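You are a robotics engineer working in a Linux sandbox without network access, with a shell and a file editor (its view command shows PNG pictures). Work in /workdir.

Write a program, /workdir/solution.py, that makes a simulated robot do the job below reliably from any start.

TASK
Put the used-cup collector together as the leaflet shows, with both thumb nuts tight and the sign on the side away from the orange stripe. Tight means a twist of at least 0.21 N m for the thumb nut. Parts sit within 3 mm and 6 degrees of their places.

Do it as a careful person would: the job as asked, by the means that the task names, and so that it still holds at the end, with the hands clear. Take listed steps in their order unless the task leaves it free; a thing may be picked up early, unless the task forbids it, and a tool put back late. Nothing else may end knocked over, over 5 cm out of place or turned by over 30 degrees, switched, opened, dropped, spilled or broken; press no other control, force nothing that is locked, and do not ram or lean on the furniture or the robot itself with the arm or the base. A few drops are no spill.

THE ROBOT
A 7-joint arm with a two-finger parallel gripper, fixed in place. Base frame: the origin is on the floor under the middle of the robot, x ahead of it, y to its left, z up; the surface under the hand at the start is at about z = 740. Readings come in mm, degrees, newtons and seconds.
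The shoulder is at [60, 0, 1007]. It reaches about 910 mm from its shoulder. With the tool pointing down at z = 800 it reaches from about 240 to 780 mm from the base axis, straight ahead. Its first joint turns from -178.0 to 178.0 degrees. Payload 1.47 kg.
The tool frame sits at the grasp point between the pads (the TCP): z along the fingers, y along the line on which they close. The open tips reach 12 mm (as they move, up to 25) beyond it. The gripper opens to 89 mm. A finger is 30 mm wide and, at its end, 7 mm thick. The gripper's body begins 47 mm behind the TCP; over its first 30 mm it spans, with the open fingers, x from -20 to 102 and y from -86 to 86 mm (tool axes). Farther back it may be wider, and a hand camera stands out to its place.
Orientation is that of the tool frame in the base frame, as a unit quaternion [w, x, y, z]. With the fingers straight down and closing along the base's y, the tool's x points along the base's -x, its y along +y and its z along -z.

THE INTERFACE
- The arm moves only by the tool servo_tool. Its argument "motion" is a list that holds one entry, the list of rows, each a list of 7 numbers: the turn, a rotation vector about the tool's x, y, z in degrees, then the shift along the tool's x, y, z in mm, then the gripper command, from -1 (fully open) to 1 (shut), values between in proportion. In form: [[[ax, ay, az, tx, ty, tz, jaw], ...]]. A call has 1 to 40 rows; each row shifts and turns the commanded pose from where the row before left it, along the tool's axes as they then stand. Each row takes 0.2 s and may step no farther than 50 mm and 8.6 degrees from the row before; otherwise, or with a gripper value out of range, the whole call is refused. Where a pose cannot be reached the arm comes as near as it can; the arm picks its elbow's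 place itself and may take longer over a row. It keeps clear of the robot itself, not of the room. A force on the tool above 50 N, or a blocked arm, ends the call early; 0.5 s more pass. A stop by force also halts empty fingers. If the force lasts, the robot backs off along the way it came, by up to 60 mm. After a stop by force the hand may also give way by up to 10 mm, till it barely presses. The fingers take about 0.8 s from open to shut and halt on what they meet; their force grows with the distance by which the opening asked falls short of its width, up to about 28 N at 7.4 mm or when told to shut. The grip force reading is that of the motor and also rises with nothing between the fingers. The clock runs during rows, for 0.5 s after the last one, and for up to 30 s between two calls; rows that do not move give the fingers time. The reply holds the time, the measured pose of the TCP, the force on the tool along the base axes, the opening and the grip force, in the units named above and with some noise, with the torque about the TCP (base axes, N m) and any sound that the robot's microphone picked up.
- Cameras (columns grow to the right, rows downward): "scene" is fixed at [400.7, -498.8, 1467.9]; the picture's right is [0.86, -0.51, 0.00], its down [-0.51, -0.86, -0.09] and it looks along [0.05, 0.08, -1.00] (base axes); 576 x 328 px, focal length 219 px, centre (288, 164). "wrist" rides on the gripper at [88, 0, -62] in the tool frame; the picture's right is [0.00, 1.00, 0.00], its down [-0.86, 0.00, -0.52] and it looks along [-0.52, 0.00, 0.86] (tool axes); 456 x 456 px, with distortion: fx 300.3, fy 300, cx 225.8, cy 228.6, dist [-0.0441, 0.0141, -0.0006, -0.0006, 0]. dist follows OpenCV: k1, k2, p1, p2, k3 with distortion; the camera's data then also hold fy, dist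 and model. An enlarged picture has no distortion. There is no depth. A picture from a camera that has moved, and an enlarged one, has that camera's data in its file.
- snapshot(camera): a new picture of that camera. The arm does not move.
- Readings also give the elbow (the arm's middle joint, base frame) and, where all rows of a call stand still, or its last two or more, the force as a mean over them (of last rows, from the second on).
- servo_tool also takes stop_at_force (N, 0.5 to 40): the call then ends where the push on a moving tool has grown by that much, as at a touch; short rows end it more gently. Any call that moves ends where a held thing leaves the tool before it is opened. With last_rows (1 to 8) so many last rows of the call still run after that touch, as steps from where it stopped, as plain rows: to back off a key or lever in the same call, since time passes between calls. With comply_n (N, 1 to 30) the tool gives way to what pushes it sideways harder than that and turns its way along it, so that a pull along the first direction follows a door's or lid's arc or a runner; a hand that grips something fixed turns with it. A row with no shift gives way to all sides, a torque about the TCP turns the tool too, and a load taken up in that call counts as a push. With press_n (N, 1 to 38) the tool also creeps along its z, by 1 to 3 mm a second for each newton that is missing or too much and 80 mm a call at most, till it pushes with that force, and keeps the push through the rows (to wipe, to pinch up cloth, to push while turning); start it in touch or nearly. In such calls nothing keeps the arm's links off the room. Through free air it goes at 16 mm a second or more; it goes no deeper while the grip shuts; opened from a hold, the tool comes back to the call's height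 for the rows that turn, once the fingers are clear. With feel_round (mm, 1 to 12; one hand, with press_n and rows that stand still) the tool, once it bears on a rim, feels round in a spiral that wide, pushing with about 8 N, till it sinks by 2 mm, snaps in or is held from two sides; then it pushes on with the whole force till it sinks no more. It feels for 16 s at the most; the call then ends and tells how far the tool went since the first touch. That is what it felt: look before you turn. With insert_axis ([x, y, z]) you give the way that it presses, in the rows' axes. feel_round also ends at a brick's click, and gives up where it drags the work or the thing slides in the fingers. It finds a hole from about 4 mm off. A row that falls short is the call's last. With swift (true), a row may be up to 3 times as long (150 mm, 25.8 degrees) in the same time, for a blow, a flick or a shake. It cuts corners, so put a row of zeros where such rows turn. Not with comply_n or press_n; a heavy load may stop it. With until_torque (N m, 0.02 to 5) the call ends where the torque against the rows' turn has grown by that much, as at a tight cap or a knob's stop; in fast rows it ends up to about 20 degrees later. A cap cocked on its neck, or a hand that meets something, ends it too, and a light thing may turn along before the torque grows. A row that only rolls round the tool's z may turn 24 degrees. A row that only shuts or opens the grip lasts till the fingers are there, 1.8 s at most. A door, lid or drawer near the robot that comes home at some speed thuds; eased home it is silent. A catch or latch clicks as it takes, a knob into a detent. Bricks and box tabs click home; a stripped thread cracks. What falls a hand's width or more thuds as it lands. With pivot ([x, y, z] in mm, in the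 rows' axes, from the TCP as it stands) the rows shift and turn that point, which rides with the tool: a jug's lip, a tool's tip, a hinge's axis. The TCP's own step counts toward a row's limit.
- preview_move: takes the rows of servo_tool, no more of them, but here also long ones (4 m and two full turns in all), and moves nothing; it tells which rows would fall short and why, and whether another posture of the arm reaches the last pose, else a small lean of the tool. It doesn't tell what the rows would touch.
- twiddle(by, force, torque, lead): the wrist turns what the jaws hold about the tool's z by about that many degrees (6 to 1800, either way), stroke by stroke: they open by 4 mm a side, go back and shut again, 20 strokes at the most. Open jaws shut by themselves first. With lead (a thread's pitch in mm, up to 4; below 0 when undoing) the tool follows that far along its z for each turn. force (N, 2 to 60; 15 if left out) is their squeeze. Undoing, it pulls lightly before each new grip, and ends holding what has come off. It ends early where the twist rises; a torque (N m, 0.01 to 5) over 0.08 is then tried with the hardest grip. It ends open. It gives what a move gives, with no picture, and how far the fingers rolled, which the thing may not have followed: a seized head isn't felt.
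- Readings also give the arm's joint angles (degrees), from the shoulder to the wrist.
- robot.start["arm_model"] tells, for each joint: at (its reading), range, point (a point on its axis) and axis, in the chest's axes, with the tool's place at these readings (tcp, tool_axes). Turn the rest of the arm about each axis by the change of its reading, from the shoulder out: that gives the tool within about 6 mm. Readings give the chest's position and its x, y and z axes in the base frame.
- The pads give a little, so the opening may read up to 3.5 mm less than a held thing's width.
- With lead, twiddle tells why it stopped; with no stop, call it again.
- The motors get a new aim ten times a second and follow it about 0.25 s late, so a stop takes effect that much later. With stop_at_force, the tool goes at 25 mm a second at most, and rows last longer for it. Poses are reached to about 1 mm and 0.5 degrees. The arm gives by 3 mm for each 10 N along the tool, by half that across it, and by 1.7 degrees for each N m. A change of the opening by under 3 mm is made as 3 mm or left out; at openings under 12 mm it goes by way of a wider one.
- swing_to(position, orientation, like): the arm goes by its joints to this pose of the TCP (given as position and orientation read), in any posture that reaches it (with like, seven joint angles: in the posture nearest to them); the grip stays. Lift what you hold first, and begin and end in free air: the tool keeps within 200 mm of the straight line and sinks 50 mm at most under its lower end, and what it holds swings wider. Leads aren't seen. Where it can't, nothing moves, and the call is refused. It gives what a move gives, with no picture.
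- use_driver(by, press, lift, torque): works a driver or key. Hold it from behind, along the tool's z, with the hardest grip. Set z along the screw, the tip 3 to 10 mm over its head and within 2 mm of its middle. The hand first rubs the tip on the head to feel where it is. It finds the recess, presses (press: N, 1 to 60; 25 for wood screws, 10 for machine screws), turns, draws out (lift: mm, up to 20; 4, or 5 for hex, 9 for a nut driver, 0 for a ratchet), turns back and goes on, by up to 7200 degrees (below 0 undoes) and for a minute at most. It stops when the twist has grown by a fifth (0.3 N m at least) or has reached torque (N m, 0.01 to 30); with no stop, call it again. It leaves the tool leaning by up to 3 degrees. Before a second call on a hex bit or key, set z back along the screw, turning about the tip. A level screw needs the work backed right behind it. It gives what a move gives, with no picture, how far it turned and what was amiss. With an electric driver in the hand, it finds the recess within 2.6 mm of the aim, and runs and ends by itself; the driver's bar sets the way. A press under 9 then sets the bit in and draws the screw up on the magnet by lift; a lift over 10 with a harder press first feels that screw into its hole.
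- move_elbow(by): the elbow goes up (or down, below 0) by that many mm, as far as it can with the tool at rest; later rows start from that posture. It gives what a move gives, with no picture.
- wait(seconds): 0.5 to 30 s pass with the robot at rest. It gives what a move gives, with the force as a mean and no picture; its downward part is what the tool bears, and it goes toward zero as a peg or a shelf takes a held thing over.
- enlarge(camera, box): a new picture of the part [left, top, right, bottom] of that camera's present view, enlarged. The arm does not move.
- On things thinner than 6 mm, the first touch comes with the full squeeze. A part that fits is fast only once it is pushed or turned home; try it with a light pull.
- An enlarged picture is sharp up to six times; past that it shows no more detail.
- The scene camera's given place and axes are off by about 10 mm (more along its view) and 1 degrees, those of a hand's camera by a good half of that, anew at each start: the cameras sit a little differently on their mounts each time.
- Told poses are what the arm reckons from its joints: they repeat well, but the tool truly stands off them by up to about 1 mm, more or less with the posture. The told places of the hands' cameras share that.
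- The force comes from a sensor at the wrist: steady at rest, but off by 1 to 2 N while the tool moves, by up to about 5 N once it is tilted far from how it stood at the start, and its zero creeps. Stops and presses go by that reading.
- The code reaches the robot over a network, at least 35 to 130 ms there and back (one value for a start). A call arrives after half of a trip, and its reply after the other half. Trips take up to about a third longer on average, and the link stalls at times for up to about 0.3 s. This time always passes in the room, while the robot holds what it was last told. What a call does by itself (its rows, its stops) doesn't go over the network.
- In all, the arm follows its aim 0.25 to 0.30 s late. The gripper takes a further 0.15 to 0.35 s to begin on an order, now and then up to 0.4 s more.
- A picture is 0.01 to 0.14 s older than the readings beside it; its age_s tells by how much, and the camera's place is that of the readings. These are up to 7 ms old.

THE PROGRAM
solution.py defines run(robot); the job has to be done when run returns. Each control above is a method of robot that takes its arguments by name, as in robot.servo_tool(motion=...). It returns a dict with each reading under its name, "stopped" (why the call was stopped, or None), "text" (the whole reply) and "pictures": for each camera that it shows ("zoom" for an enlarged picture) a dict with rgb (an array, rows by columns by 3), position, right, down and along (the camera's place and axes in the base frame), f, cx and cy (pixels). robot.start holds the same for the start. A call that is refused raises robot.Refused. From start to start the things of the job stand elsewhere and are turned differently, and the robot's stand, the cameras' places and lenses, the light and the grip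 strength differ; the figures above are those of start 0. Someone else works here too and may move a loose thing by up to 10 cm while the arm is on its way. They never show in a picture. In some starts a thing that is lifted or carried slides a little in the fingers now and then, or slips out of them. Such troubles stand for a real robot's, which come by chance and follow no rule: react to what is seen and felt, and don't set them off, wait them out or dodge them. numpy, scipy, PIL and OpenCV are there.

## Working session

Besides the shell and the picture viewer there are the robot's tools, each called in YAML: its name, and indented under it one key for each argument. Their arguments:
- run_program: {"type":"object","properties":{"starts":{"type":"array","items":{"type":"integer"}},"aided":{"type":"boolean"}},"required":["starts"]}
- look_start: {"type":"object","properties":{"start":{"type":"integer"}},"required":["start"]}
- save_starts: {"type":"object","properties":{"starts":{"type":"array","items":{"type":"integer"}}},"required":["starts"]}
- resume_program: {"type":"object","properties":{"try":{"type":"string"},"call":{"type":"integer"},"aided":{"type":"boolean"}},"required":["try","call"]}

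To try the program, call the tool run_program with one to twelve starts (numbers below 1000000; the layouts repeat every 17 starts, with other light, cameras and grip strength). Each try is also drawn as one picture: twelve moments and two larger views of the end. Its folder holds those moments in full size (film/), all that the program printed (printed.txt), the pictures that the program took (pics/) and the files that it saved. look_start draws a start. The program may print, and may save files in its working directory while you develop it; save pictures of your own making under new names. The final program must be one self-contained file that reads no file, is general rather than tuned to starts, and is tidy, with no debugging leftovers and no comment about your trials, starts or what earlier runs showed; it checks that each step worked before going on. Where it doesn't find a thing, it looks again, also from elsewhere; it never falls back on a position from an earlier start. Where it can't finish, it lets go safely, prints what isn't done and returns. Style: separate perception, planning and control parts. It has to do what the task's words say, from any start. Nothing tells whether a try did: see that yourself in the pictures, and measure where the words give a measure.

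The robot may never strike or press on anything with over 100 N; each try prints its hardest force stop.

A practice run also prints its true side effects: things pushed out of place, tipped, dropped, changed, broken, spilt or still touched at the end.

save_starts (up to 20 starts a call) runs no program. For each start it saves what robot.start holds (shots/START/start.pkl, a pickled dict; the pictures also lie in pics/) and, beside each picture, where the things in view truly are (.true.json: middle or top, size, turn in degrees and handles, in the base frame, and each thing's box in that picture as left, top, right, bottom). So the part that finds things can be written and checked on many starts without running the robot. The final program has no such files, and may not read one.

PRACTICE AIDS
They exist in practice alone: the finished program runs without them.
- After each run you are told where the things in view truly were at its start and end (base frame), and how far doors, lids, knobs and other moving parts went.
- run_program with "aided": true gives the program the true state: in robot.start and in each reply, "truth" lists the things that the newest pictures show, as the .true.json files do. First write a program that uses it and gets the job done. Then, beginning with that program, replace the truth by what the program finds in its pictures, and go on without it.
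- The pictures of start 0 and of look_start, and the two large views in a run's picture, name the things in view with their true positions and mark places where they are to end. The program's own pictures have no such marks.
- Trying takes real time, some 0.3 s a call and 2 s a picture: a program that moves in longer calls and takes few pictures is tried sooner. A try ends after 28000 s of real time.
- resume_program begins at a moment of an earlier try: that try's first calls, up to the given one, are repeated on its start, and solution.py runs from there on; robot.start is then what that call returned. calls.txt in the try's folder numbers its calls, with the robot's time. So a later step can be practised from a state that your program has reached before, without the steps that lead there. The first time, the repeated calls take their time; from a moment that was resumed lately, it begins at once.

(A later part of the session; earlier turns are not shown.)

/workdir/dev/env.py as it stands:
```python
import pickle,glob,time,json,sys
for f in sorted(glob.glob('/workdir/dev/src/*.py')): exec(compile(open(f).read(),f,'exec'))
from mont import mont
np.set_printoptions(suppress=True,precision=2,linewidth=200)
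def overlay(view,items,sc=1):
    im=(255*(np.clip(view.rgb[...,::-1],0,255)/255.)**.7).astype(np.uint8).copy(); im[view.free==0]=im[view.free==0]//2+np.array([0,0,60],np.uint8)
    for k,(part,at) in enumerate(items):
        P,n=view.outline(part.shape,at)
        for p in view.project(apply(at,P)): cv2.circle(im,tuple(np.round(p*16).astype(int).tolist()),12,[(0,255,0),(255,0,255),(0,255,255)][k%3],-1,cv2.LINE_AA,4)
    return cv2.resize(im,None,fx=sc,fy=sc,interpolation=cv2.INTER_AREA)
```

```bash
cd /workdir/dev; sed -n 266,296p src/h_job.py; cat src/f_planning.py
```

```text
            if short > max(.85 * grip.bite, 2):
                self.move(clear)
                raise Trouble(f"the fingers met something on the way to the {part.name}")
            self.move(backed(tool, short + tip_reach(grip.width) - tip_reach(grip.opening)))
        arm.set_fingers(0)
        note("grip", arm.opening, arm.force)
        if not max(grip.width - 4.5, 1) < arm.opening < grip.width + 4:
            arm.set_fingers(grip.opening)
            self.move(clear)
            raise Trouble(f"the fingers missed the {part.name}")
        self.scene.things.remove(thing)
        self.held, self.grip, thing.source = thing, grip, thing.at
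        self.hold = shifted(inverse(hold), (inverse(arm.tool) @ tool)[:3, 3] * [1, 0, 1])
        self.move(shifted(arm.aim, 15 * Z), 5)
        self.move(shifted(arm.aim, 25 * Z), 10)
        self.check_hold()

    def check_hold(self, also=np.zeros((0, 3))):
        """Measures how the held thing sits in the fingers now; returns the picture, which `also` shows these points."""
        part, skin = self.held.part, apply(self.arm.tool @ self.hold, self.held.part.skin)
        view = self.look(np.vstack([also, skin + 5 * Z, skin - 18 * Z]))
        across = view.tool[:3, 1]
        level = unit(np.cross(across, Z)) if abs(across[2]) < .9 else view.tool[:3, 0]
        pads = pose(apply(view.tool, (tip_reach(self.arm.opening) - self.grip.bite) * Z),
                    np.c_[level, across, np.cross(level, across)])
        # It may have slid down, or also swung between the pads, a little or a lot.
        spreads = [.15, .4, 5, .3, .4, .3], [3, .6, 7, .5, 7, .5], [5, .6, 9, .5, 25, .5]
        best, guess = None, view.tool @ self.hold
        if part is SIGN and self.grip.corner is None:
            spreads, guess = [[0, .4, 0, .25, 0, .4]], sign_by_its_ends(view, guess, pads)
        for spread in spreads:
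def hand_points(opening):
    """Points all over the gripper, its camera and the wrist, in the tool frame."""
    fingers = [(x, side * (opening / 2 + share * np.interp(back, *FINGER)), tip_reach(opening) - back)
               for side in SIDES for back in range(0, 121, 5) for x in (-15, -5, 5, 15) for share in (0, .35, .7, 1)]
    return np.vstack([fingers, _HAND_BODY])


_HAND_BODY = np.vstack([piece.skin(11) for piece in (
    Bulk((44, 100), (-77, -47)), Bulk((76, 106), (-150, -77)), Bulk((88,), (-290, -150)),
    Bulk((34, 60), (-88, -47), (87, 0)), Bulk((66, 40), (-150, -88), (71, 0)))])


class Scene:
    """The things of the job, and the room around them that the arm must keep out of.

    `site` lies under the middle of the base, with x pointing away from the robot.
    """

    def __init__(self, site, shoulder):
        self.site, self.things = site, []
        self.place_fittings(site)
        self.unseen = []  # room that is kept clear till it has been looked at
        self.table = (Bulk((3000, 3000), (-100, 0)), site)
        self.robot = (Bulk((240,), (-600, 100)), pose(shoulder))
        self.surroundings = [  # the wall, and what is on the neighbouring tables
            (Bulk((100, 3000), (0, 900), (350, 0)), site), (Bulk((540, 400), (0, 70), (30, 670)), site),
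            (Bulk((220, 400), (0, 370), (190, 670)), site), (Bulk((540, 400), (0, 40), (30, -680)), site)]

    def of(self, part):
        return [thing for thing in self.things if thing.part is part]

    def place_fittings(self, at):
        self.things[:2] = Thing(FITTINGS, at), Thing(LEAFLET, at @ LEAFLET_AT)

    def built(self):
        """The base, and what is fitted on it."""
        return self.of(BASE) + [thing for thing in self.things if thing.part in KIT and not thing.loose]

    def shift_built(self, shift):
        """Notes that the base has moved with all that is on it."""
        for thing in self.built():
            thing.at = shift @ thing.at
        for thing in self.things:
            thing.seat = None if thing.seat is None else shift @ thing.seat

    def obstacles(self, without=()):
        return self.surroundings + self.unseen + [(piece, thing.at) for thing in self.things if thing not in without
                                                  for piece in thing.part.bulk]

    def canopy(self):
        """The room that the loose things might take if someone moved them."""
        return [(Bulk((thing.part.size + 150,), (TABLE, thing.skin[:, 2].max())), pose(thing.middle * [1, 1, 0]))
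                for thing in self.things if thing.loose]

    def hazard(self, part, places):
        """How bad it is if a part falls from these places: the worse the higher, and by an edge, the leaflet or a tube."""
        x, y, height = np.moveaxis(apply(inverse(self.site), places), -1, 0)
        hazard = 1 + height / 50 + 3 * (x < -190) + 3 * (np.abs(y) > 400) + 8 * (x > 30) * (np.abs(y) < 260)
        for tube in self.of(TUBE) if part not in (TUBE, PLATE) else ():
            aside = np.linalg.norm((places - tube.middle)[..., :2], axis=-1)
            hazard += 20 * tube.upright * np.clip((80 - aside) / 35, 0, 1)
        return hazard

    def open_table(self, step):
        """Places all over the table where a part may lie."""
        places = grid(np.eye(4), (-260, 290), (-470, 460), step)
        return apply(self.site, places[(places[:, 0] < 78) | (np.abs(places[:, 1]) > 222)])


def gap(points, obstacles, enough=40.):
    """The least distance from the points to the obstacles, counted up to `enough`."""
    middle = (points.min(0) + points.max(0)) / 2
    radius = np.linalg.norm(points - middle, axis=1).max()
    for bulk, at in obstacles:
        back = inverse(at)
        if bulk.distance(apply(back, middle)) < radius + enough:
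            enough = min(enough, bulk.distance(apply(back, points)).min())
    return enough


def backed(tool, distance):
    return shifted(tool, -distance * tool[:3, 2])


def strain(joints):
    """How awkward a posture is: the arm drawn back or folded far, the wrist bent back, or the hand rolled far."""
    return (max(0, -35 - joints[1]) / 2 + max(0, joints[3] - 140) / 5 + 12 * (joints[5] < 0)
            + max(0, abs(joints[6]) - 130) / 10)


def postures_between(a, b):
    """Postures all along the swing from a to b, the coarse steps first."""
    postures = np.linspace(a, b, int(np.abs(b - a) @ [12, 12, 6, 9, 6, 6, 3] / 25) + 3)[1:-1]
    return postures[np.argsort([format(i + 1, "012b")[::-1] for i in range(len(postures))])]


def cheapest_way(count, pairs, costs, place_free, leg_free):
    """The cheapest way from place 0 to place 1 by the legs `pairs`, or None. Only likely ways are checked."""
    costs = costs.copy()
    while True:
        legs = np.isfinite(costs)
        graph = csr_matrix((costs[legs], pairs[legs].T), (count, count))
        onward, way = csgraph.dijkstra(graph, False, 1, return_predecessors=True)[1], [0]
        while way[-1] > 1 or len(way) == 1:
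            way.append(int(onward[way[-1]]))
        if way[-1] < 0:
            return None
        closed = np.isin(pairs, [place for place in way[1:-1] if not place_free(place)]).any(1)
        for leg in () if closed.any() else map(sorted, zip(way, way[1:])):
            closed |= not leg_free(*leg) and (pairs == leg).all(1)
        if not closed.any():
            return way
        costs[closed] = np.inf


def spins(part):
    """The turns that leave a part looking the same."""
    ends = [np.eye(4), end_for_end(part)] if part is TUBE else [np.eye(4)]
    return [end @ pose(rotation=turn(Z, angle)) for end in ends for angle in range(0, 360, part.symmetry or 15)]


class Planner:
    """Chooses tool poses and paths that the arm can reach and that touch nothing."""
    LINK_RADIUS = 58

    def __init__(self, kinematics, scene, camera):
        self.kinematics, self.scene, self.camera = kinematics, scene, camera

    def room(self, joints, points, without=(), table=True, more=()):
        """How far the arm, and these points that ride on the tool, are from everything."""
        tool, centres, _ = self.kinematics.forward(joints)
        obstacles = self.scene.obstacles(without) + [self.scene.table] * table + list(more)
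        links = np.vstack([np.linspace(a, b, 8) for a, b in zip(centres[3:6], centres[4:7])])
        return min(gap(apply(tool, points), obstacles + [self.scene.robot]),
                   gap(links, obstacles + [self.scene.table], 40 + self.LINK_RADIUS) - self.LINK_RADIUS)

    def free(self, tool, points, margin, most_strain=np.inf):
        """Whether the arm gets there with this margin."""
        joints = self.kinematics.solve(tool)
        return joints is not None and strain(joints) < most_strain and self.room(joints, points) > margin

    def viewpoint(self, target, distance, facing, lean, points, blockers):
        """A free tool pose that shows the target from about this distance and side, past the things `blockers`."""
        options = itertools.product(range(-180, 180, 30), (0, -15, 15, -30, 30), (1, .8, 1.2, .6))
        for aside, tilt, share in sorted(options, key=lambda o: abs(o[0]) / 3 + abs(o[1]) + 70 * abs(o[2] - 1)):
            tool = hand((0, 0, 0), facing + aside, lean + tilt)
            tool = shifted(tool, target - apply(tool @ self.camera.on_tool, share * distance * Z))
            eye = (tool @ self.camera.on_tool)[:3, 3]
            if not hidden(target[None], eye, blockers)[0] and self.free(tool, points, 30, 3.5):
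                return tool
        return None

    def way_out(self, tool, distance, points):
        """The farthest pose, up to this distance behind the tool, that the hand can freely back to."""
        steps = np.arange(20, distance + 1, 5)
        free = itertools.takewhile(lambda back: self.free(backed(tool, back), points, 1), steps[2:])
        return backed(tool, max([min(distance, 25), *free]))

    def exits(self, tool, joints, points):
        """(distance, tool pose, posture) for the places that a free straight move leads to."""
        found, least = [(0, tool, joints)], min(self.room(joints, points) - 1, 6)
        inward = unit((self.kinematics.shoulder - tool[:3, 3]) * [1, 1, 0])
        for way in Z, unit(Z + .5 * inward), unit(Z - .5 * inward), -tool[:3, 2]:
            for distance in range(20, 321, 20):
                moved = shifted(tool, distance * way)
                posture = self.kinematics.solve(moved)
                if posture is None or self.room(posture, points) < least:
                    break
                if distance % 40 == 0 and not any(np.allclose(moved, other[1], atol=5) for other in found):
                    found.append((distance + 20 * (way is not Z), moved, posture))
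        return found

    def route(self, start, joints, goal, points):
        """A free way: the pose to go straight to, and the postures to swing through from there.

        The last of them leads straight to the goal. None if there is no such way.
        """
        end = self.kinematics.solve(goal)
        if end is None:
            return None

        def free(posture):
            return self.room(posture, points, more=canopy) > margin

        def clear(a, b):
            return all(map(free, postures_between(a, b)))

        exits = self.exits(start, joints, points), self.exits(goal, end, points)
        detours = [self.kinematics.solve(pose(apply(self.scene.site, (x, y, z)), tool[:3, :3]))
                   for z in (220, 300, 150) for x in (-150, -230) for y in (0, -200, 200) for tool in (start, goal)]
        for margin, canopy in (20, self.scene.canopy()), (25, ()), (10, ()):
            outs, ins = ([way for way in ways if free(way[2])] for ways in exits)
            for a, b in sorted(itertools.product(outs, ins), key=lambda pair: pair[0][0] + pair[1][0]):
                if clear(a[2], b[2]):
                    return a[1], [b[2]]
            for via in (posture for posture in detours if posture is not None and free(posture)):
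                a = next((a for a in outs if clear(a[2], via)), None)
                b = a and next((b for b in ins if clear(via, b[2])), None)
                if b:
                    return a[1], [via, b[2]]
        return None

    def low_route(self, start, joints, goal, points, part, hold):
        """Like `route`, for a held part: by short swings, and where it comes to the least harm if it slips out."""
        end = self.kinematics.solve(goal)
        if end is None:
            return None

        def underside(tool):
            return np.r_[apply(tool @ hold, part.middle)[:2], apply(tool, points)[:, 2].min()]

        def distances(place):
            return np.linalg.norm((place - ends)[:, :2], axis=1)

        def free(posture):
            near_ends = rooms - 2 + .1 * np.linalg.norm(underside(self.kinematics.forward(posture)[0]) - ends, axis=1)
            return self.room(posture, points) > min(17, *near_ends)

        @functools.cache
        def posture_at(i):
            """The hand turns on the way, and is through with that before the last stretch."""
            gone, left = np.maximum(distances(places[i]) - [20, 110], [0, 1e-3])
            tool = self.kinematics.forward(joints + gone / (gone + left) * (end - joints))[0]
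            posture = (joints, end)[i] if i < 2 else self.kinematics.solve(shifted(tool, places[i] - underside(tool)))
            return posture if i < 2 or posture is not None and free(posture) else None

        @functools.cache
        def leg_free(i, j):
            return all(map(free, postures_between(posture_at(i), posture_at(j))))

        ends = np.array([underside(start), underside(goal)])
        rooms = np.array([self.room(posture, points) for posture in (joints, end)])
        spots = [spot for spot in grid(pose(ends[1], self.scene.site[:3, :3]), (-420, 421), (-700, 701), 35)
                 if distances(spot).sum() < distances(ends[0]).sum() + 240]
        heights = [ends[1, 2]] + [TABLE + h for h in (40, 60, 95, 135, 170, 205, 250) if abs(TABLE + h - ends[1, 2]) > 8]
        places = np.vstack([ends, [(*spot[:2], height) for spot in [ends[0]] + spots for height in heights]])
        pairs = KDTree(places).query_pairs(120, output_type="ndarray")
        a, b = places[pairs[:, 0]], places[pairs[:, 1]]
        costs = np.linalg.norm(b - a, axis=1) * self.scene.hazard(part, np.linspace(a, b, 5)).mean(0) + 40
        way = cheapest_way(len(places), pairs, costs, lambda i: posture_at(i) is not None, leg_free)
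        return way and (start, [posture_at(i) for i in way[1:]])

    @staticmethod
    def holds(part, grip):
        """The tool's poses in the part's frame that hold it, the straightest first, each with its drawback."""
        for offset, lean, spin in itertools.product(grip.offsets, sorted(grip.leans, key=abs), grip.spins):
            hold = backed(hand(grip.point, spin, lean), tip_reach(grip.width) - grip.bite) @ pose(offset * X)
            if grip.corner is not None:
                if hold[:3, 2] @ grip.corner < .4:
                    continue
                hold = shifted(hold, -FINGER_WIDTH / 2 * np.sign(hold[:3, 0] @ grip.corner) * hold[:3, 0])
            if gap(apply(hold, _HAND_BODY), [(piece, np.eye(4)) for piece in part.bulk]) > 3:
                yield hold, abs(lean) / 4 + abs(offset)

    def stance(self, part, at, grip, hold, without=(), margin=2., dislike=lambda tool: 0):
        """The drawback of the best turn of a part at `at` for the hand to stand in this hold, and that turn.

        The hand has to be free there, and also a little way up and back.
        """
        points, options = hand_points(grip.opening), []
        for spin in spins(part):
            tool = at @ spin @ hold
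            tilt = angle_between(tool[:3, 2], -Z)
            if tilt < 100 and gap(apply(tool, points), [self.scene.table]) > 1:
                options.append((tilt / 8 + tilt ** 2 / 200 + 40 * abs(tool[2, 1]), spin))
        best, obstacles = (np.inf, None), self.scene.obstacles(without)
        for drawback, spin in sorted(options, key=lambda option: option[0]):
            tool, room = at @ spin @ hold, 20
            for shift in 0, 25 * Z, -25 * tool[:3, 2], 50 * unit(Z - tool[:3, 2]):
                if room > margin and drawback + 60 / room < best[0]:
                    room = gap(apply(shifted(tool, shift), points), obstacles, room)
            if room > margin and drawback + 60 / room < best[0]:
                postures = [self.kinematics.solve(t) for t in (tool, shifted(tool, 40 * Z), backed(tool, 40))]
                if all(q is not None and self.room(q, points, without, table=False) > margin for q in postures):
                    best = min(best, (drawback + 60 / room + strain(postures[0]) + dislike(tool), spin),
                               key=lambda option: option[0])
        return best

    def picks(self, thing, grip):
        """The holds in which a thing can be taken where it lies, the best first: (drawback, hold, its turn)."""
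        def dislike(tool):
            eye = (backed(tool, 40) @ self.camera.on_tool)[:3, 3]
            blocked = hidden(thing.skin[::5], eye, [other for other in self.scene.things if other is not thing])
            alike = [abs(tool[:3, 1] @ old[:3, 1]) > .9 and tool[:3, 2] @ old[:3, 2] > .99 for old in thing.tried]
            return 20 * max(blocked.mean() - .25, 0) + 15 * sum(alike)

        stances = [(drawback, hold, *self.stance(thing.part, thing.at, grip, hold, [thing], dislike=dislike))
                   for hold, drawback in self.holds(thing.part, grip)]
        return sorted(((drawback + more, hold, spin) for drawback, hold, more, spin in stances if spin is not None),
                      key=lambda pick: pick[0])

    def grasp(self, thing, goal, picks=None):
        """How to take a thing so that it can be put at `goal`, or None.

        That is a grip, a hold (the tool's pose in the thing's frame) and the turn of that frame that it goes with.
        """
        for grip in thing.part.grips:
            least, best = np.inf, None
            for picking, hold, spin in picks(grip) if picks else self.picks(thing, grip):
                if picking < least:
                    drawback = picking + self.stance(thing.part, goal, grip, hold, [thing])[0]
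                    if drawback < least:
                        least, best = drawback, (grip, hold, spin)
            if best:
                return best
        return None

    def openness(self, place, obstacles):
        """How much room there is around and above a place on the table, and to the table's edges."""
        x, y, _ = apply(inverse(self.scene.site), place)
        return gap(np.array([[*place[:2], TABLE + z] for z in (5, 50, 110)]), obstacles, min(x + 240, 470 - abs(y), 130))

    def open_spots(self, thing):
        """The most open places on the table, some way apart."""
        obstacles, places = self.scene.obstacles([thing]), grid(self.scene.site, (-170, 200), (-370, 371), 20)
        rooms, spots = [self.openness(place, obstacles) for place in places], []
        for i in np.argsort(rooms)[::-1]:
            if rooms[i] > 45 and all(np.linalg.norm(places[i] - spot) > 90 for spot in spots):
                spots.append(places[i])
        return spots

    def moves(self, thing, rests, most_spots):
        """The free poses on the table, lying in these ways, that a thing can be taken to, each with its grasp."""
        picks, part = functools.cache(lambda grip: self.picks(thing, grip)), thing.part
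        obstacles = self.scene.obstacles([thing])
        for rest, spot in itertools.product(rests, self.open_spots(thing)[:most_spots]):
            for angle in range(0, 360, 360 if rest[2, 2] > .99 else 45):
                at = pose(spot, self.scene.site[:3, :3] @ turn(Z, angle)) @ rest
                at = shifted(at, (spot - apply(at, part.middle)) * [1, 1, 0])
                grasp = gap(apply(at, part.skin), obstacles) > 10 and self.grasp(thing, at, picks)
                if grasp:
                    yield at, grasp

    def stopover(self, thing, further=True):
        """A pose on the table from which a thing is easier to take, and the grasp to get it there; or None."""
        def from_there(at, plan):
            now, thing.at = thing.at, at
            found, thing.at = plan(), now
            return found

        for at, grasp in self.moves(thing, thing.part.stopovers, 5):
            if at[2, 2] > thing.at[2, 2] + .6 or from_there(at, lambda: self.grasp(thing, thing.seat)):
                return at, grasp
        as_it_lies = min(thing.part.rests, key=lambda rest: abs(rest[2, 2] - thing.at[2, 2]))
        for at, grasp in itertools.islice(self.moves(thing, [as_it_lies], 2), 8 * further):
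            if from_there(at, lambda: self.stopover(thing, False)):
                return at, grasp
        return None

    def nudge(self, thing):
        """The first and last tool pose of a push with the shut fingers that takes a thing into more open room."""
        obstacles, points, skin = self.scene.obstacles([thing]), hand_points(0), thing.skin
        body, least = [(bulk, thing.at) for bulk in thing.part.bulk], min(gap(skin, obstacles), 0) - 2
        pushes, whim = [], np.random.default_rng(len(thing.tried))
        for angle in range(0, 360, 20):
            way = turn(Z, angle) @ X
            lengths = itertools.takewhile(lambda d: gap(skin + d * way, obstacles) > least, range(10, 71, 10))
            room, length = max(((self.openness(thing.middle + d * way, obstacles), d) for d in lengths if d > 20),
                               default=(0, 0))
            if length and room > min(self.openness(thing.middle, obstacles), 40):
                pushes.append((room + whim.normal(0, 5), angle, length))
        tilts = [np.eye(3)] + [turn(turn(Z, a) @ X, tilt) for tilt in (20, 40) for a in range(0, 360, 45)]
        height = max(skin[:, 2].min() + 3, thing.middle[2] - 10)
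        for _, angle, length in sorted(pushes, reverse=True):
            way = turn(Z, angle) @ X
            for tilt, facing in itertools.product(tilts, (90, 270, 60, 120, 240, 300, 0, 180)):
                tool = pose(rotation=tilt) @ hand((0, 0, 0), angle + facing)
                tool = shifted(tool, thing.middle - apply(tool, (tip_reach(0) - 4) * Z))
                tool = shifted(tool, (height - apply(tool, points)[:, 2].min()) * Z)
                while (clear := gap(apply(tool, points), body)) < 5:
                    tool = shifted(tool, -max(5.5 - clear, 1) * way)
                path = [shifted(tool, d * way) for d in range(0, length + 6, 5)]
                above = [shifted(t, z * Z) for t in (tool, path[-1]) for z in (20, 50)]
                if (all(gap(apply(t, points), obstacles) > 2 for t in path + above)
                        and all(gap(apply(t, points), body) > 2 for t in above[:2])
                        and all(self.free(t, points[:1], 1) for t in (tool, above[1], above[3]))):
                    return tool, path[-1]
        return None
```

```bash
cd /workdir/dev; cat src/c_parts.py src/g_control.py src/a_geometry.py
```

```text
TABLE = 740.
DECK = 14.      # top of the base's slab
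SPIGOT_Y = 82.  # the tubes' seats, to either side of the middle
POST_Y = 147.
POST_TOP = 167.
PLATE_FOOT = DECK + 130
PLATE_TOP = 6.
COLLAR_TOP = 22.
SLOT_X = 45.
SLOT_TOP = 20.
SPOUT = 38.     # length of the funnel's spout
LEDGE = 59.     # height of the ledge in the funnel
THREAD = 7.5    # a nut drops onto its post till it stands this far above the plate
PITCH = 1.25
SIDES = (-1, 1)

_SPIGOT = [(0, DECK), (42.4, DECK), (42.4, DECK + 7), (39, DECK + 12), (0, DECK + 12)]
_SPIGOTS = [Lathe(_SPIGOT, (0, side * SPIGOT_Y), soft=[2]) for side in SIDES]
_RING = Lathe([(27.9, DECK), (32, DECK), (32, DECK + 8), (29.4, DECK + 8), (27.9, DECK + 6.5)], soft=[4])
_POSTS = [Lathe([(0, DECK), (4, DECK), (4, POST_TOP - 1.2), (3, POST_TOP), (0, POST_TOP)],
                (0, side * POST_Y), soft=[2]) for side in SIDES]
_COLLAR = Lathe([(10.5, PLATE_TOP), (19, PLATE_TOP), (19, COLLAR_TOP), (12, COLLAR_TOP), (10.5, COLLAR_TOP - 1.5)],
                soft=[0, 4])

SLOT = Shape(Block((10.8, 66.8), (PLATE_TOP, SLOT_TOP), (SLOT_X, 0), corner=2),
             Hole(Block((4.7, 60.7), (PLATE_TOP, SLOT_TOP), (SLOT_X, 0))))
SPIGOT = Part("spigot", Shape(Lathe(_SPIGOT, soft=[2])), [Bulk((85,), (DECK, DECK + 12))], "dark")
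COLLAR = Part("collar", Shape(_COLLAR), [Bulk((38,), (PLATE_TOP, COLLAR_TOP))], "dark")
BASE = Part("base", Shape(*_SPIGOTS, _RING, *_POSTS),
            [Bulk((116, 330), (0, DECK))] + [Bulk((11,), (0, POST_TOP), (0, side * POST_Y)) for side in SIDES]
            + [Bulk((85,), (0, DECK + 12), (0, side * SPIGOT_Y)) for side in SIDES],
            "dark", Shape(*_SPIGOTS), symmetry=360, landmark=(SPIGOT, (0, SPIGOT_Y, 0)))
BOTTLE = Part("drain bottle",
              Shape(Lathe([(0, 0), (27, 0), (27, 93), (15.5, 108), (15.5, 120), (13.5, 120), (13.5, 2), (0, 2)],
                          soft=[2, 3, 6])),
              [Bulk((54,), (0, 100)), Bulk((31,), (100, 120))], "pale",
              Shape(disc(24, 5, 85)), [np.eye(4), lying(90, 27)],
              grips=[Grip((0, 0, z), 14, 54, 74) for z in (78, 48, 20)])
TUBE = Part("cup tube", Shape(Lathe([(43, 0), (46, 0), (46, 130), (43, 130)])),
            [Bulk((92,), (0, 130))], "green", rests=[np.eye(4), lying(90, 46)],
            grips=[Grip((0, 44.5, 116), 14, 4, 34, (0, 180), range(-20, 21, 10)),
                   Grip((0, 44.5, 114), 0, 4, 34, (0, 180), range(-65, 66, 10), corner=-Z)])
PLATE = Part("top plate",
             Shape(Block((110, 330), (1, PLATE_TOP), corner=12), _COLLAR, *SLOT.pieces,
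                   *[Hole(disc(radius, 1, PLATE_TOP, (0, side * y)))
                     for radius, y in ((41.45, SPIGOT_Y), (4.7, POST_Y)) for side in SIDES]),
             [Bulk((110, 330), (0, PLATE_TOP)), Bulk((38,), (0, COLLAR_TOP)),
              Bulk((11, 67), (0, SLOT_TOP), (SLOT_X, 0))], "dark", rests=[pose((0, 0, 9))], symmetry=360,
             landmark=(COLLAR, (0, 0, 0)),
             grips=[Grip((0, 0, 14), 6, 38, 46, spins=(0, 180, 90, 270), leans=(0, -5, 5, -10, 10))])
NUT = Part("thumb nut",
           Shape(Lathe([(5, 0), (8.7, 0), (8.7, 5), (14.05, 5), (14.6, 5.6), (14.6, 14), (14.05, 15), (4.35, 15),
                        (4.35, .7)], soft=[4, 5, 8])),
           [Bulk((30,), (0, 15))], "neutral", rests=[np.eye(4), lying(90, 15), lying(180, 15)],
           stopovers=[np.eye(4), lying(90, 15), lying(90, 22)],
           grips=[Grip((0, 0, 10), 7, 30, 46), Grip((0, 0, 14), 0, 30, 40, corner=Z)])
FUNNEL = Part("drain funnel",
              Shape(Lathe([(7.5, 0), (8.6, 0), (10, 1.5), (10, SPOUT), (16.5, SPOUT), (29, 53.7), (29, 70), (26.5, 70),
                           (26.5, LEDGE), (21, LEDGE), (21, 52), (7.5, 40)], soft=[0, 1, 2, 3, 4, 5, 8, 10, 11])),
              [Bulk((20,), (0, SPOUT)), Bulk((44,), (SPOUT, LEDGE)), Bulk((58,), (47, 70), bore=53)], "orange",
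              rests=[np.eye(4), lying(70.5, 9.9), lying(180, 70)], stopovers=[lying(70.5, 9.9), lying(90, 29)],
              grips=[Grip((0, 0, 62), 9, 58, 74), Grip((0, 0, 69), 0, 58, 68, corner=Z), Grip((0, 0, 20), 9, 20, 36)])
STRAINER = Part("strainer",
                Shape(Lathe([(0, 0), (24.75, 0), (24.75, 3), (6.5, 3), (6.5, 24), (5.5, 25), (0, 25)], soft=[1, 4])),
                [Bulk((49.5,), (0, 3)), Bulk((13,), (0, 25))], "neutral",
                rests=[np.eye(4), lying(130, 20.1)], stopovers=[np.eye(4), lying(45, 18), lying(62, 22)],
                grips=[Grip((0, 0, 19), 7, 13, 22), Grip((0, 0, 1.5), 7, 49.5, 66)])
SIGN = Part("sign", Shape(Block((4, 60), (0, 110))), [Bulk((4, 60), (0, 110))], "yellow",
            Shape(Block((4, 56), (20, 108))), [np.eye(4), lying(90, 2)], symmetry=180,
            stopovers=[lying(90, 2)],
            grips=[Grip((0, 0, 94), 14, 4, 28, spins=[90])]
            + [Grip((1.7, 0, z), 0, 60, 69, (0, 180), range(-155, 156, 10), corner=X) for z in (85, 55, 25)])

KIT = {PLATE: 1, TUBE: 2, BOTTLE: 1, FUNNEL: 1, SIGN: 1, STRAINER: 1, NUT: 2}

# What is built onto the work table, as seen from the base's place: the risers for the plate, a stand for the funnel,
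# the holder of the sign, and the leaflet's stand and board.
HOLDER_DEPTH = 16.
FITTINGS = Part("fittings", None,
                [Bulk((114, 10), (0, 9), (-165, side * 125)) for side in SIDES]
                + [Bulk((34,), (0, 36), (5, -335), bore=22), Bulk((260, 450), (0, 100), (207, 0))]
                + [Bulk((3.5, 68), (0, HOLDER_DEPTH), (-95 + side * 4.5, -335)) for side in SIDES])
LEAFLET = Part("leaflet", None, [Bulk((10, 430), (0, 332), (5, 0))])
LEAFLET_AT = pose((87, 0, 100), turn(Y, 36))

# ============================================================================
# Control
# ============================================================================

class Trouble(Exception):
    """Something did not go as planned; the step is tried again."""


class Setback(Exception):
    """An earlier step has come undone."""


class Arm:
    """Moves the tool and the fingers, and keeps the latest readings."""
    WIDEST = 88.9

    def __init__(self, robot, kinematics):
        self.robot, self.kinematics, self.jaw = robot, kinematics, -1.
        self._read(robot.start)
        self.aim = self.tool  # the commanded pose, from which the rows of servo_tool count

    def _read(self, reply):
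        w, x, y, z = reply["orientation"]
        self.tool = pose(reply["position"], Rotation.from_quat([x, y, z, w]).as_matrix())
        self.joints, self.opening = np.array(reply["joint angles"]), reply["grip_width"]
        self.force, self.torque = np.array(reply["force"]), np.array(reply["ft_torque"])
        self.stopped = reply.get("stopped")

    def _servo(self, rows, **options):
        try:
            self._read(self.robot.servo_tool(motion=[[[*map(float, row), self.jaw] for row in rows]], **options))
        except self.robot.Refused as refusal:
            raise Trouble(f"a move was refused ({refusal})") from refusal

    def picture(self, box):
        return self.robot.enlarge(camera="wrist", box=box)["pictures"]["zoom"]

    def rest(self, seconds=.5):
        self._read(self.robot.wait(seconds=seconds))

    def follow(self, path, **options):
        """Goes through these poses, which lie close together; False if it was stopped on the way."""
        for first in range(0, len(path), 40):
            poses = [self.aim] + path[first:first + 40]
            self._servo([np.roll(twist_of(inverse(a) @ b), 3) for a, b in zip(poses, poses[1:])], **options)
            self.aim = poses[-1]
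            if self.stopped:
                self.aim = self.tool
                if "on the row's line" in self.stopped:
                    line = [between(a, b, share) for a, b in zip(poses, poses[1:]) for share in np.linspace(0, 1, 21)]
                    self.aim = min(line, key=lambda at: np.linalg.norm((at - self.tool)[:3, 3]))
                return False
        return True

    def move(self, goal, step=25., **options):
        """Goes straight to the goal; False if it was stopped on the way."""
        way = twist_of(inverse(self.aim) @ goal)
        count = int(np.ceil(max(np.linalg.norm(way[:3]) / step, np.linalg.norm(way[3:]) / 6, 1)))
        return self.follow([between(self.aim, goal, (i + 1) / count) for i in range(count)], **options)

    def feel(self, goal, force=5):
        """Goes slowly to the goal; False if it touched something first."""
        return self.move(goal, 4, stop_at_force=force)

    def swing(self, joints):
        """Goes by the joints to this posture; False if it was stopped on the way."""
        tool = self.kinematics.forward(joints)[0]
        x, y, z, w = Rotation.from_matrix(tool[:3, :3]).as_quat().tolist()
        try:
            self._read(self.robot.swing_to(position=tool[:3, 3].tolist(), orientation=[w, x, y, z],
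                                           like=joints.tolist()))
        except self.robot.Refused:
            count = int(np.abs(joints - self.joints) @ [15, 15, 10, 10, 8, 8, 6] / 35) + 2
            path = [self.kinematics.forward(posture)[0] for posture in np.linspace(self.joints, joints, count)]
            return self.move(path[0]) and self.follow(path[1:])
        self.aim = self.tool if self.stopped else tool
        return not self.stopped

    def set_fingers(self, opening):
        self.jaw = float(np.clip(1 - 2 * opening / self.WIDEST, -1, 1))
        self._servo(np.zeros((2, 6)))

    def search_hole(self, direction, radius, force):
        """Presses the held part along `direction` and lets it feel round for the way in."""
        self._servo(np.zeros((2, 6)), press_n=force, feel_round=radius,
                    insert_axis=(self.aim[:3, :3].T @ direction).tolist())
        self.aim = self.tool

    def twiddle(self, by, **options):
        self._read(self.robot.twiddle(by=float(by), **options))
        self.aim, self.jaw = self.tool, float(np.clip(1 - 2 * self.opening / self.WIDEST, -1, 1))


"""Assembles the used-cup collector as its leaflet shows.

Lengths are in mm and angles in degrees. A pose is a 4 x 4 matrix.

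  geometry    small helpers for poses
  parts       what the parts look like and where they belong
  perception  finds and measures parts in the hand camera's pictures
  planning    arm postures, free paths and grasps
  control     moves the arm and the gripper
  the job     the leaflet's steps, each one checked
"""
import copy
import functools
import itertools
import re

import cv2
import numpy as np
from scipy.optimize import least_squares
from scipy.sparse import csgraph, csr_matrix
from scipy.spatial import KDTree
from scipy.spatial.transform import Rotation


# ============================================================================
# Geometry
# ============================================================================

X, Y, Z = np.eye(3)


def unit(v):
    v = np.asarray(v, float)
    return v / np.maximum(np.linalg.norm(v, axis=-1, keepdims=True), 1e-12)


def turn(axis, angle):
    return Rotation.from_rotvec(unit(axis) * angle, degrees=True).as_matrix()


def turn_vector(rotation):
    return Rotation.from_matrix(rotation).as_rotvec(degrees=True)


def turn_between(a, b):
    """The smallest rotation that takes direction a to direction b."""
    axis = np.cross(a, b)
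    return turn(axis if np.linalg.norm(axis) > 1e-9 else np.cross(a, [.6, .8, 0]), angle_between(a, b))


def angle_between(a, b):
    return np.degrees(np.arccos(np.clip(unit(a) @ unit(b), -1, 1)))


def heading(v):
    return np.degrees(np.arctan2(v[1], v[0]))


def wrap(angle):
    return (angle + 180) % 360 - 180


def pose(position=(0, 0, 0), rotation=np.eye(3)):
    matrix = np.eye(4)
    matrix[:3, :3], matrix[:3, 3] = rotation, position
    return matrix


def twist(values):
    """The pose made of a shift and a rotation vector, six numbers in all."""
    return pose(values[:3], Rotation.from_rotvec(values[3:], degrees=True).as_matrix())


def twist_of(matrix):
    return np.r_[matrix[:3, 3], turn_vector(matrix[:3, :3])]


def inverse(matrix):
    return pose(-matrix[:3, :3].T @ matrix[:3, 3], matrix[:3, :3].T)


def apply(matrix, points):
    return np.asarray(points, float) @ matrix[:3, :3].T + matrix[:3, 3]


def shifted(matrix, shift):
    return pose(matrix[:3, 3] + shift, matrix[:3, :3])


def between(a, b, share):
    return a @ twist(share * twist_of(inverse(a) @ b))


HALF_TURN = pose(rotation=turn(Z, 180))
```

```bash
cd /workdir/runs; for s in 128 129 130 131 133 135; do echo "=== $s"; head -c 1500 037_start$s/printed.txt; done; ls 037_start129 | head -20; cat /workdir/dev/rl.py; cat /workdir/dev/dbg.py
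```

```text
=== 128
EMU drain bottle [ -78. -206.   42.]
Trying again: emulated.
Trying again: the thumb nut is not where it was.
EMU drain funnel [-78. -60. 167.]
Trying again: emulated.
Trying again: there is no way to take the drain funnel.
Trying again: there is no way to take the drain funnel.
Trying again: there is no way to take the drain funnel.
Trying again: there is no way to take the drain funnel.
Trying again: there is no way to take the drain funnel.
Stopped: there is no way to take the drain funnel. Not done: the funnel, the strainer, the sign.
real 6246 s, cpu 2561 s
=== 129
EMU drain bottle [-4. -5. 42.]
Trying again: emulated.
Trying again: the arm was stopped on its way (the held thing left the tool; the commanded pose is now the measured one).
Trying again: there is no way to take the drain bottle.
Trying again: there is no way to take the drain bottle.
Trying again: there is no way to take the drain bottle.
Trying again: there is no way to take the drain bottle.
Stopped: there is no way to take the drain bottle. Not done: the drain bottle, the cup tubes, the top plate, the thumb nuts, the funnel, the strainer, the sign.
real 1677 s, cpu 614 s
=== 130
EMU drain bottle [ -80. -199.   51.]
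Trying again: emulated.
EMU thumb nut [   2. -202.  158.]
Trying again: emulated.
Trying again: there is no way to take the thumb nut.
Trying again: there is no way to take the thumb nut.
Trying again: there is no way to take the thumb nut.
Trying again: there is no way to take the thumb nut.
Trying again: there is no way to take the thumb nut.
Stopped: there is no way to take the thumb nut. Not done: the thumb nuts, the funnel, the strainer, the sign.
real 1643 s, cpu 504 s
=== 131
EMU drain bottle [  -2. -209.   93.]
Trying again: emulated.
EMU cup tube [-73. 103.  52.]
Trying again: emulated.
EMU thumb nut [   2. -210.  166.]
Trying again: emulated.
EMU drain funnel [-49. -59. 176.]
Trying again: emulated.
Trying again: the arm was stopped on its way (stopped in row 3: the held thing left the tool; the commanded pose is now the measured one).
Trying again: the drain funnel is nowhere to be seen.
Trying again: the drain funnel is nowhere to be seen.
Trying again: the drain funnel is nowhere to be seen.
Trying again: the drain funnel is nowhere to be seen.
Stopped: the drain funnel is nowhere to be seen. Not done: the funnel, the strainer, the sign.
real 3092 s, cpu 633 s
=== 133
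EMU drain bottle [-70. -70.  60.]
Trying again: emulated.
EMU thumb nut [ -23. -171.  185.]
Trying again: emulated.
Trying again: the thumb nut is not in the fingers as it was.
Trying again: the thumb nut is not in the fingers as it was.
Trying again: the thumb nut is not in the fingers as it was.
Trying again: the thumb nut is not in the fingers as it was.
Trying again: the thumb nut is not in the fingers as it was.
Stopped: the thumb nut is not in the fingers as it was. Not done: the thumb nuts, the funnel, the strainer, the sign.
real 1030 s, cpu 249 s
=== 135
EMU cup tube [-141.  256.   44.]
Trying again: emulated.
EMU thumb nut [-101.  114.  172.]
Trying again: emulated.
Trying again: there is no way to take the thumb nut.
Trying again: there is no way to take the thumb nut.
Trying again: there is no way to take the thumb nut.
Trying again: there is no way to take the thumb nut.
Trying again: there is no way to take the thumb nut.
Stopped: there is no way to take the thumb nut. Not done: the thumb nuts, the funnel, the strainer, the sign.
real 2239 s, cpu 783 s
calls.txt
calls_full.txt
film
film.png
log.pkl
n002.png
n003.png
n004.png
n005.png
n007.png
n010.png
n011.png
n012.png
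n013.png
n014.png
n015.png
n016.png
n017.png
n018.png
n019.png
from env import *
PARTS={p.name:p for p in list(globals().values()) if isinstance(p,Part)}
class Run:
    def __init__(s,name):
        s.dir=glob.glob(f'/workdir/runs/{name}*')[0]; s.D=pickle.load(open(s.dir+'/log.pkl','rb')); s.L=s.D['log']; st=s.D['start']
        s.K=Kinematics(st); s.cam=Camera(st['pictures']['wrist'],s.K.tool)
    def view(s,k):
        e=s.L[k]; s.cam.mount=e['mount']; s.cam.balance=e.get('balance',s.cam.balance); return View(s.cam,e['pic'],e['pic'].get('tcp',e['tool'][:3,3]),e['pic'].get('opening',e['opening']))
    def base(s,k): return [t for t in s.L[k]['things'] if t[0]=='base'][0][1]['at']
    def scene(s,k):
        e=s.L[k]; S=Scene(s.D['site'],s.K.shoulder)
        if any(n=='fittings' for n,d in e['things']): S.things=[]
        for n,d in e['things']:
            if n in PARTS: t=Thing(PARTS[n],None); t.__dict__.update(d); S.things.append(t)
        s.cam.mount=e['mount']
        return S,Planner(s.K,S,s.cam)


# ---- development only ----
import pickle, time, traceback, copy
np.set_printoptions(suppress=True, precision=2, linewidth=250)
_LOG = []
_PARTS = {p.name: p for p in list(globals().values()) if isinstance(p, Part)}
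class _Proxy:
    def __init__(s, robot, n=0):
        s.r, s.n, s.start, s.Refused, s.f = robot, n, robot.start, robot.Refused, open('calls_full.txt', 'w')
    def __getattr__(s, name):
        def call(**k):
            s.n += 1
            a = dict(k)
            if 'motion' in a: m = np.array(a.pop('motion')[0]); a['rows'] = len(m); a['sum'] = m[:, :6].sum(0).round(2).tolist(); a['jaw'] = round(m[-1, 6], 2)
            if 'position' in a: a = {q: np.round(v, 1).tolist() for q, v in a.items() if q != 'orientation'}
            try: r = getattr(s.r, name)(**k)
            except s.Refused as e: print(s.n, name, a, 'REFUSED', e, file=s.f, flush=True); raise
            print(s.n, name, a, '->', *[r.get(q) for q in ('position', 'force', 'ft_torque', 'grip_width', 'finger_force', 'stopped') if r.get(q) is not None],
                  [l for l in r['text'].split('\n') if ':' not in l[:18] or 'sound' in l[:18]] if name != 'enlarge' else '', file=s.f, flush=True)
            s.last = r
            return r
        return call
def _overlay(view, items):
    im = (255 * (np.clip(view.rgb[..., ::-1], 0, 255) / 255.) ** .6).astype(np.uint8).copy()
    im[view.free == 0] = im[view.free == 0] * .8 + np.array([0, 0, 25])
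    for k, (part, at) in enumerate(items):
        P, n = view.outline(part.shape, at, 7)
        for p in view.project(apply(at, P)):
            cv2.circle(im, tuple(np.round(p * 16).astype(int).tolist()), 12, [(0, 255, 0), (255, 0, 255)][k % 2], -1, cv2.LINE_AA, 4)
    return im
def _state(j):
    th = lambda t: (t.part.name, {k: v for k, v in t.__dict__.items() if isinstance(v, (np.ndarray, bool, np.bool_, int, float, type(None)))})
    return dict(call=j.arm.robot.n, things=[th(t) for t in j.scene.things] if j.scene else [], held=j.held and th(j.held), hold=j.hold, grip=j.held and j.held.part.grips.index(j.grip),
                aim=j.arm.aim, tool=j.arm.tool, jaw=j.arm.jaw, opening=j.arm.opening, mount=j.camera.mount, balance=j.camera.balance)
def note(tag, *a, view=None):
    out, items = [], []
    for i, x in enumerate(a):
        if isinstance(x, Sighting):
            items.append((a[i + 1], x.at))
            b = note.job.base.at if note.job.base else np.eye(4)
            l = inverse(b) @ x.at
            out.append('m%.2f e%.2f v%.2f at%s tilt%.1f' % (x.merit, x.edges, x.in_view, l[:3, 3].round(1), angle_between(l[:3, 2], Z)))
        elif isinstance(x, Part): out[:0] = [x.name] * (x.name not in out)
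        elif isinstance(x, float): out.append('%.2f' % x)
        else: out.append(str(x)[:40] if isinstance(x, str) and x.startswith('stopped in') else str(x))
    k = len(_LOG)
    if not (_LOG and tag in ('search', 'examined') and out == note.last): print(f'{k}/{note.job.arm.robot.n} {tag}:', *out, file=note.f, flush=True)
    note.last = out
    _LOG.append(dict(tag=tag, items=[(p.name, at) for p, at in items], pic=getattr(view, 'raw', None), **_state(note.job)))
    if view is not None:
        im = _overlay(view, items); cv2.putText(im, f'{k} {tag}', (3, 14), 0, .55, (0, 255, 255), 1); cv2.imwrite('n%03d.png' % k, im)
_view_init = View.__init__
def _vi(self, camera, picture, tcp, opening):
    _view_init(self, camera, picture, tcp, opening); self.raw = dict(picture, tcp=tcp, opening=opening)
View.__init__ = _vi
_asm_init = Assembly.__init__
def _ai(self, robot):
    _asm_init(self, robot); note.job = self; self.start = robot.start
Assembly.__init__ = _ai
def resume(robot, folder, k):
    D = pickle.load(open(f'/workdir/runs/{folder}/log.pkl', 'rb')); e = D['log'][k]
    now = robot.start; robot.start = D['start']; job = Assembly(robot); robot.n = e['call']
    if 'position' not in now: now = robot.wait(seconds=.5)
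    job.arm._read(now); job.arm.aim, job.arm.jaw, job.camera.mount = e['aim'], e['jaw'], e['mount']
    job.scene = Scene(D['site'], job.kinematics.shoulder); job.planner = Planner(job.kinematics, job.scene, job.camera)
    def th(x):
        t = Thing(_PARTS[x[0]], None); t.__dict__.update(x[1]); return t
    job.scene.things = [th(x) for x in e['things'] if x[0] in _PARTS]; job.camera.balance = e.get('balance', job.camera.balance); job.held, job.hold = e['held'] and th(e['held']), e['hold']
    job.grip = job.held and job.held.part.grips[e.get('grip') or 0]
    job.base = job.scene.of(BASE)[0]
    if not job.scene.of(FITTINGS): job.scene.things[:0] = [None, None]; job.scene.place_fittings(levelled(job.base.at) if job.base.at[:3, 0] @ D['site'][:3, 0] > 0 else levelled(job.base.at) @ HALF_TURN)
    return job
_run = run
def run(robot):
    t0 = time.time(); note.f = open('notes.txt', 'w')
    try: globals().get('experiment', _run)(_Proxy(robot))
    except Exception: traceback.print_exc(limit=-2)
    print('real %.0f s, cpu %.0f s' % (time.time() - t0, time.process_time()))
    j = note.job
    pickle.dump(dict(log=_LOG, start=dict(j.start), site=j.scene and j.scene.site), open('log.pkl', 'wb'))
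```

```bash
cd /workdir/runs; grep -n "" 037_start133/notes.txt | sed -n '/TROUBLE: emulated/,$p' | tail -60 | cut -c1-200
```

```text
25:29/145 locate: cup tube m0.55 e0.89 v1.00 at[110.1 286.    0.3] tilt0.0
26:30/150 before grasp: cup tube m0.85 e0.85 v0.86 at[110.  286.6  -0. ] tilt0.1 [  0.    44.5  126.65   0.   180.     0.  ]
27:31/153 grip: 5.10 [ 0.   0.  -0.1]
28:32/157 in hand: cup tube m0.87 e0.87 v0.56 at[108.  286.6  40.2] tilt0.3 [0.06 1.11 0.23 0.22 0.1  0.18] 5.10 [ 0.2  0.1 -1.4]
29:33/168 in hand: cup tube m0.84 e0.84 v0.56 at[  0.1 -82.4  44.1] tilt0.1 [-0.    0.13  0.03 -0.05  0.04 -0.01] 5.10 [ 0.3 -0.1 -1.3]
30:34/168 carrier: base m0.30 e0.85 v0.21 at[0.3 0.2 0.1] tilt0.0 [0.33 0.22 0.05 0.01 0.01 0.05]
31:35/170 lowered: [  -0.52    0.01    0.32   -0.13    0.04 -135.19] stopped in row 9: the force on the tool  [ 0.2  0.2 -0.1] [-0.01  0.03  0.01]
32:36/174 fitted: cup tube m0.89 e0.89 v0.85 at[ -0.1 -81.9  13.7] tilt0.1 [-0.55 -0.08 -0.37  0.07  0.07  0.  ]
33:37/174 done: cup tube
34:38/178 collector: base m0.83 e0.83 v1.00 at[-0.2  0.3 -0. ] tilt0.0 [-0.22  0.3  -0.    0.   -0.   -0.01]
35:39/178 still there: drain bottle m0.88 e0.88 v1.00 at[ 0.  -0.  13.8] tilt0.3
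36:40/178 still there: cup tube m0.82 e0.82 v0.84 at[  0.1 -82.   14. ] tilt0.2
37:41/182 locate: cup tube m0.58 e0.84 v1.00 at[-148.8  308.8    1. ] tilt0.1
38:42/187 before grasp: cup tube m0.86 e0.86 v0.91 at[-148.9  308.4    0.1] tilt0.1 [  0.    44.5  126.65   0.   180.     0.  ]
39:43/190 grip: 5.10 [ 0.2  0.3 -0.2]
40:44/194 in hand: cup tube m0.94 e0.94 v0.57 at[-148.6  307.1   39.2] tilt0.2 [ 0.13  0.91 -0.63  0.34  0.26  0.41] 5.10 [ 0.2  0.  -1.6]
41:45/201 in hand: cup tube m0.86 e0.86 v0.57 at[-0.1 82.2 44.5] tilt0.1 [-0.05  0.22  0.21  0.02 -0.02 -0.16] 5.10 [ 0.2  0.  -1.4]
42:46/201 carrier: base m0.43 e0.89 v0.24 at[ 0.2  0.1 -0. ] tilt0.0 [ 0.17  0.1  -0.01  0.04 -0.01  0.08]
43:47/203 lowered: [  -0.47   -0.17   -0.79   -0.05   -0.14 -120.31] stopped in row 9: the force on the tool  [ 0.3 -0.4 -0.2] [-0.08 -0.03  0.  ]
44:48/207 fitted: cup tube m0.88 e0.88 v0.86 at[-0.3 82.2 13.8] tilt0.1 [-0.37  0.07 -0.24  0.03  0.02 -0.  ]
45:49/207 done: cup tube
46:50/211 collector: base m0.80 e0.80 v0.99 at[-0.1 -0.  -0. ] tilt0.0 [-0.13 -0.04 -0.01  0.   -0.    0.  ]
47:51/211 still there: drain bottle m0.92 e0.92 v1.00 at[ 0.  -0.  13.8] tilt0.4
48:52/211 still there: cup tube m0.79 e0.79 v0.84 at[  0.3 -82.   13.9] tilt0.2
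49:53/211 still there: cup tube m0.82 e0.82 v0.83 at[ 0.2 82.3 14.2] tilt0.3
50:54/215 locate: top plate m0.71 e0.71 v0.94 at[-165.2    0.1   10.3] tilt1.1
51:55/220 before grasp: top plate m0.77 e0.77 v0.69 at[-165.1    0.4   10.3] tilt0.1 [   0.      0.     32.18  127.28 -127.28   -0.  ]
52:56/223 grip: 38.10 [ 0.4  0.  -0.3]
53:57/227 in hand: top plate m0.78 e0.78 v0.59 at[-165.5    0.5   49.7] tilt0.2 [ 0.14  0.2  -0.27 -0.13 -0.08 -0.16] 38.10 [ 0.3  0.  -2.1]
54:58/234 in hand: top plate m0.76 e0.76 v0.59 at[ -0.4   0.3 184.8] tilt0.2 [ 0.06 -0.04 -0.03 -0.01 -0.02 -0.04] 38.10 [ 0.3  0.  -2.1]
55:59/234 carrier: base m0.00 e0.00 v0.00 at[0. 0. 0.] tilt0.0 [0. 0. 0. 0. 0. 0.]
56:60/234 whole: base m0.00 e0.00 v0.00 at[0. 0. 0.] tilt0.0
57:61/236 lowered: [ 0.3  -0.14  0.13 -0.11  0.22 -0.03] stopped in row 11: the force on the tool [-0.1  0.4 -0.5] [-0.04 -0.02  0.01]
58:62/240 fitted: top plate m0.70 e0.70 v0.75 at[  0.2  -0.3 144.1] tilt0.2 [ 0.22 -0.27  0.14 -0.1   0.12 -0.02]
59:63/240 done: top plate
60:64/244 collector: base m0.78 e0.78 v0.97 at[-0.2 -0.1 -0. ] tilt0.0 [-0.22 -0.1  -0.01  0.    0.    0.03]
61:65/248 locate: thumb nut m0.80 e0.80 v1.00 at[-198.6 -207.3    0.2] tilt0.5
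62:66/253 before grasp: thumb nut m0.56 e0.56 v1.00 at[-198.5 -207.1   -0. ] tilt0.2 [  0.     0.    27.77   0.   180.     0.  ]
63:67/256 grip: 29.20 [ 0.2  0.2 -0.3]
64:68/260 in hand: thumb nut m0.77 e0.77 v0.67 at[-198.5 -206.3   39.6] tilt0.2 [-0.05  0.14 -0.11  0.03  0.22  0.  ] 29.20 [ 0.2  0.  -0.5]
65:69/267 TROUBLE: emulated
66:70/270 dropped: thumb nut [ -22.24 -169.89  212.96]
67:71/276 collector: base m0.77 e0.77 v1.00 at[ 0.   0.1 -0. ] tilt0.0 [ 0.03  0.11 -0.01  0.   -0.    0.02]
68:72/292 search: thumb nut m0.82 e0.84 v0.93 at[ -65.  -338.6   -1.8] tilt2.2 m0.57 e0.57 v0.94 at[ -71.1 -346.9   11.2] tilt57.2 m0.18 e0.18 v0.94 at[  -1.  -146.3  151.8] tilt2.8
69:76/304 examined: thumb nut m0.79 e0.79 v0.92 at[ -64.8 -338.1   -0.2] tilt0.5
70:79/310 before grasp: thumb nut m0.00 e0.00 v0.00 at[ -64.7 -338.1   -0.1] tilt0.0 [   3.09    0.     27.5    -0.   -170.     -0.  ]
71:80/313 grip: 29.20 [ 0.4  0.3 -0.4]
72:81/317 in hand: thumb nut m0.00 e0.00 v0.00 at[ -64.7 -338.1   39.5] tilt0.1 [-0.  0.  0. -0.  0.  0.] 29.20 [ 0.3  0.3 -0.8]
73:82/317 TROUBLE: the thumb nut is not in the fingers as it was
74:83/322 in hand: thumb nut m0.00 e0.00 v0.00 at[ -65.2 -337.7   24.7] tilt0.1 [-0.  0.  0. -0.  0.  0.] 29.20 [ 0.4  0.3 -0.7]
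75:84/322 TROUBLE: the thumb nut is not in the fingers as it was
76:85/327 in hand: thumb nut m0.00 e0.00 v0.00 at[ -65.2 -337.7   24.7] tilt0.1 [-0.  0.  0. -0.  0.  0.] 29.20 [ 0.4  0.3 -0.7]
77:86/327 TROUBLE: the thumb nut is not in the fingers as it was
78:87/332 in hand: thumb nut m0.00 e0.00 v0.00 at[ -65.2 -337.7   24.7] tilt0.1 [-0.  0.  0.  0.  0.  0.] 29.20 [ 0.4  0.3 -0.7]
79:88/332 TROUBLE: the thumb nut is not in the fingers as it was
80:89/337 in hand: thumb nut m0.00 e0.00 v0.00 at[ -65.1 -337.8   24.7] tilt0.1 [-0.  0.  0.  0.  0.  0.] 29.20 [ 0.5  0.3 -0.7]
81:90/337 TROUBLE: the thumb nut is not in the fingers as it was
82:91/342 in hand: thumb nut m0.00 e0.00 v0.00 at[ -65.2 -337.7   24.7] tilt0.1 [-0.  0.  0.  0.  0.  0.] 29.20 [ 0.4  0.3 -0.8]
83:92/342 TROUBLE: the thumb nut is not in the fingers as it was
84:93/347 in hand: thumb nut m0.00 e0.00 v0.00 at[ -65.2 -337.7   24.7] tilt0.1 [-0.  0.  0.  0.  0.  0.] 29.20 [ 0.4  0.3 -0.8]
```

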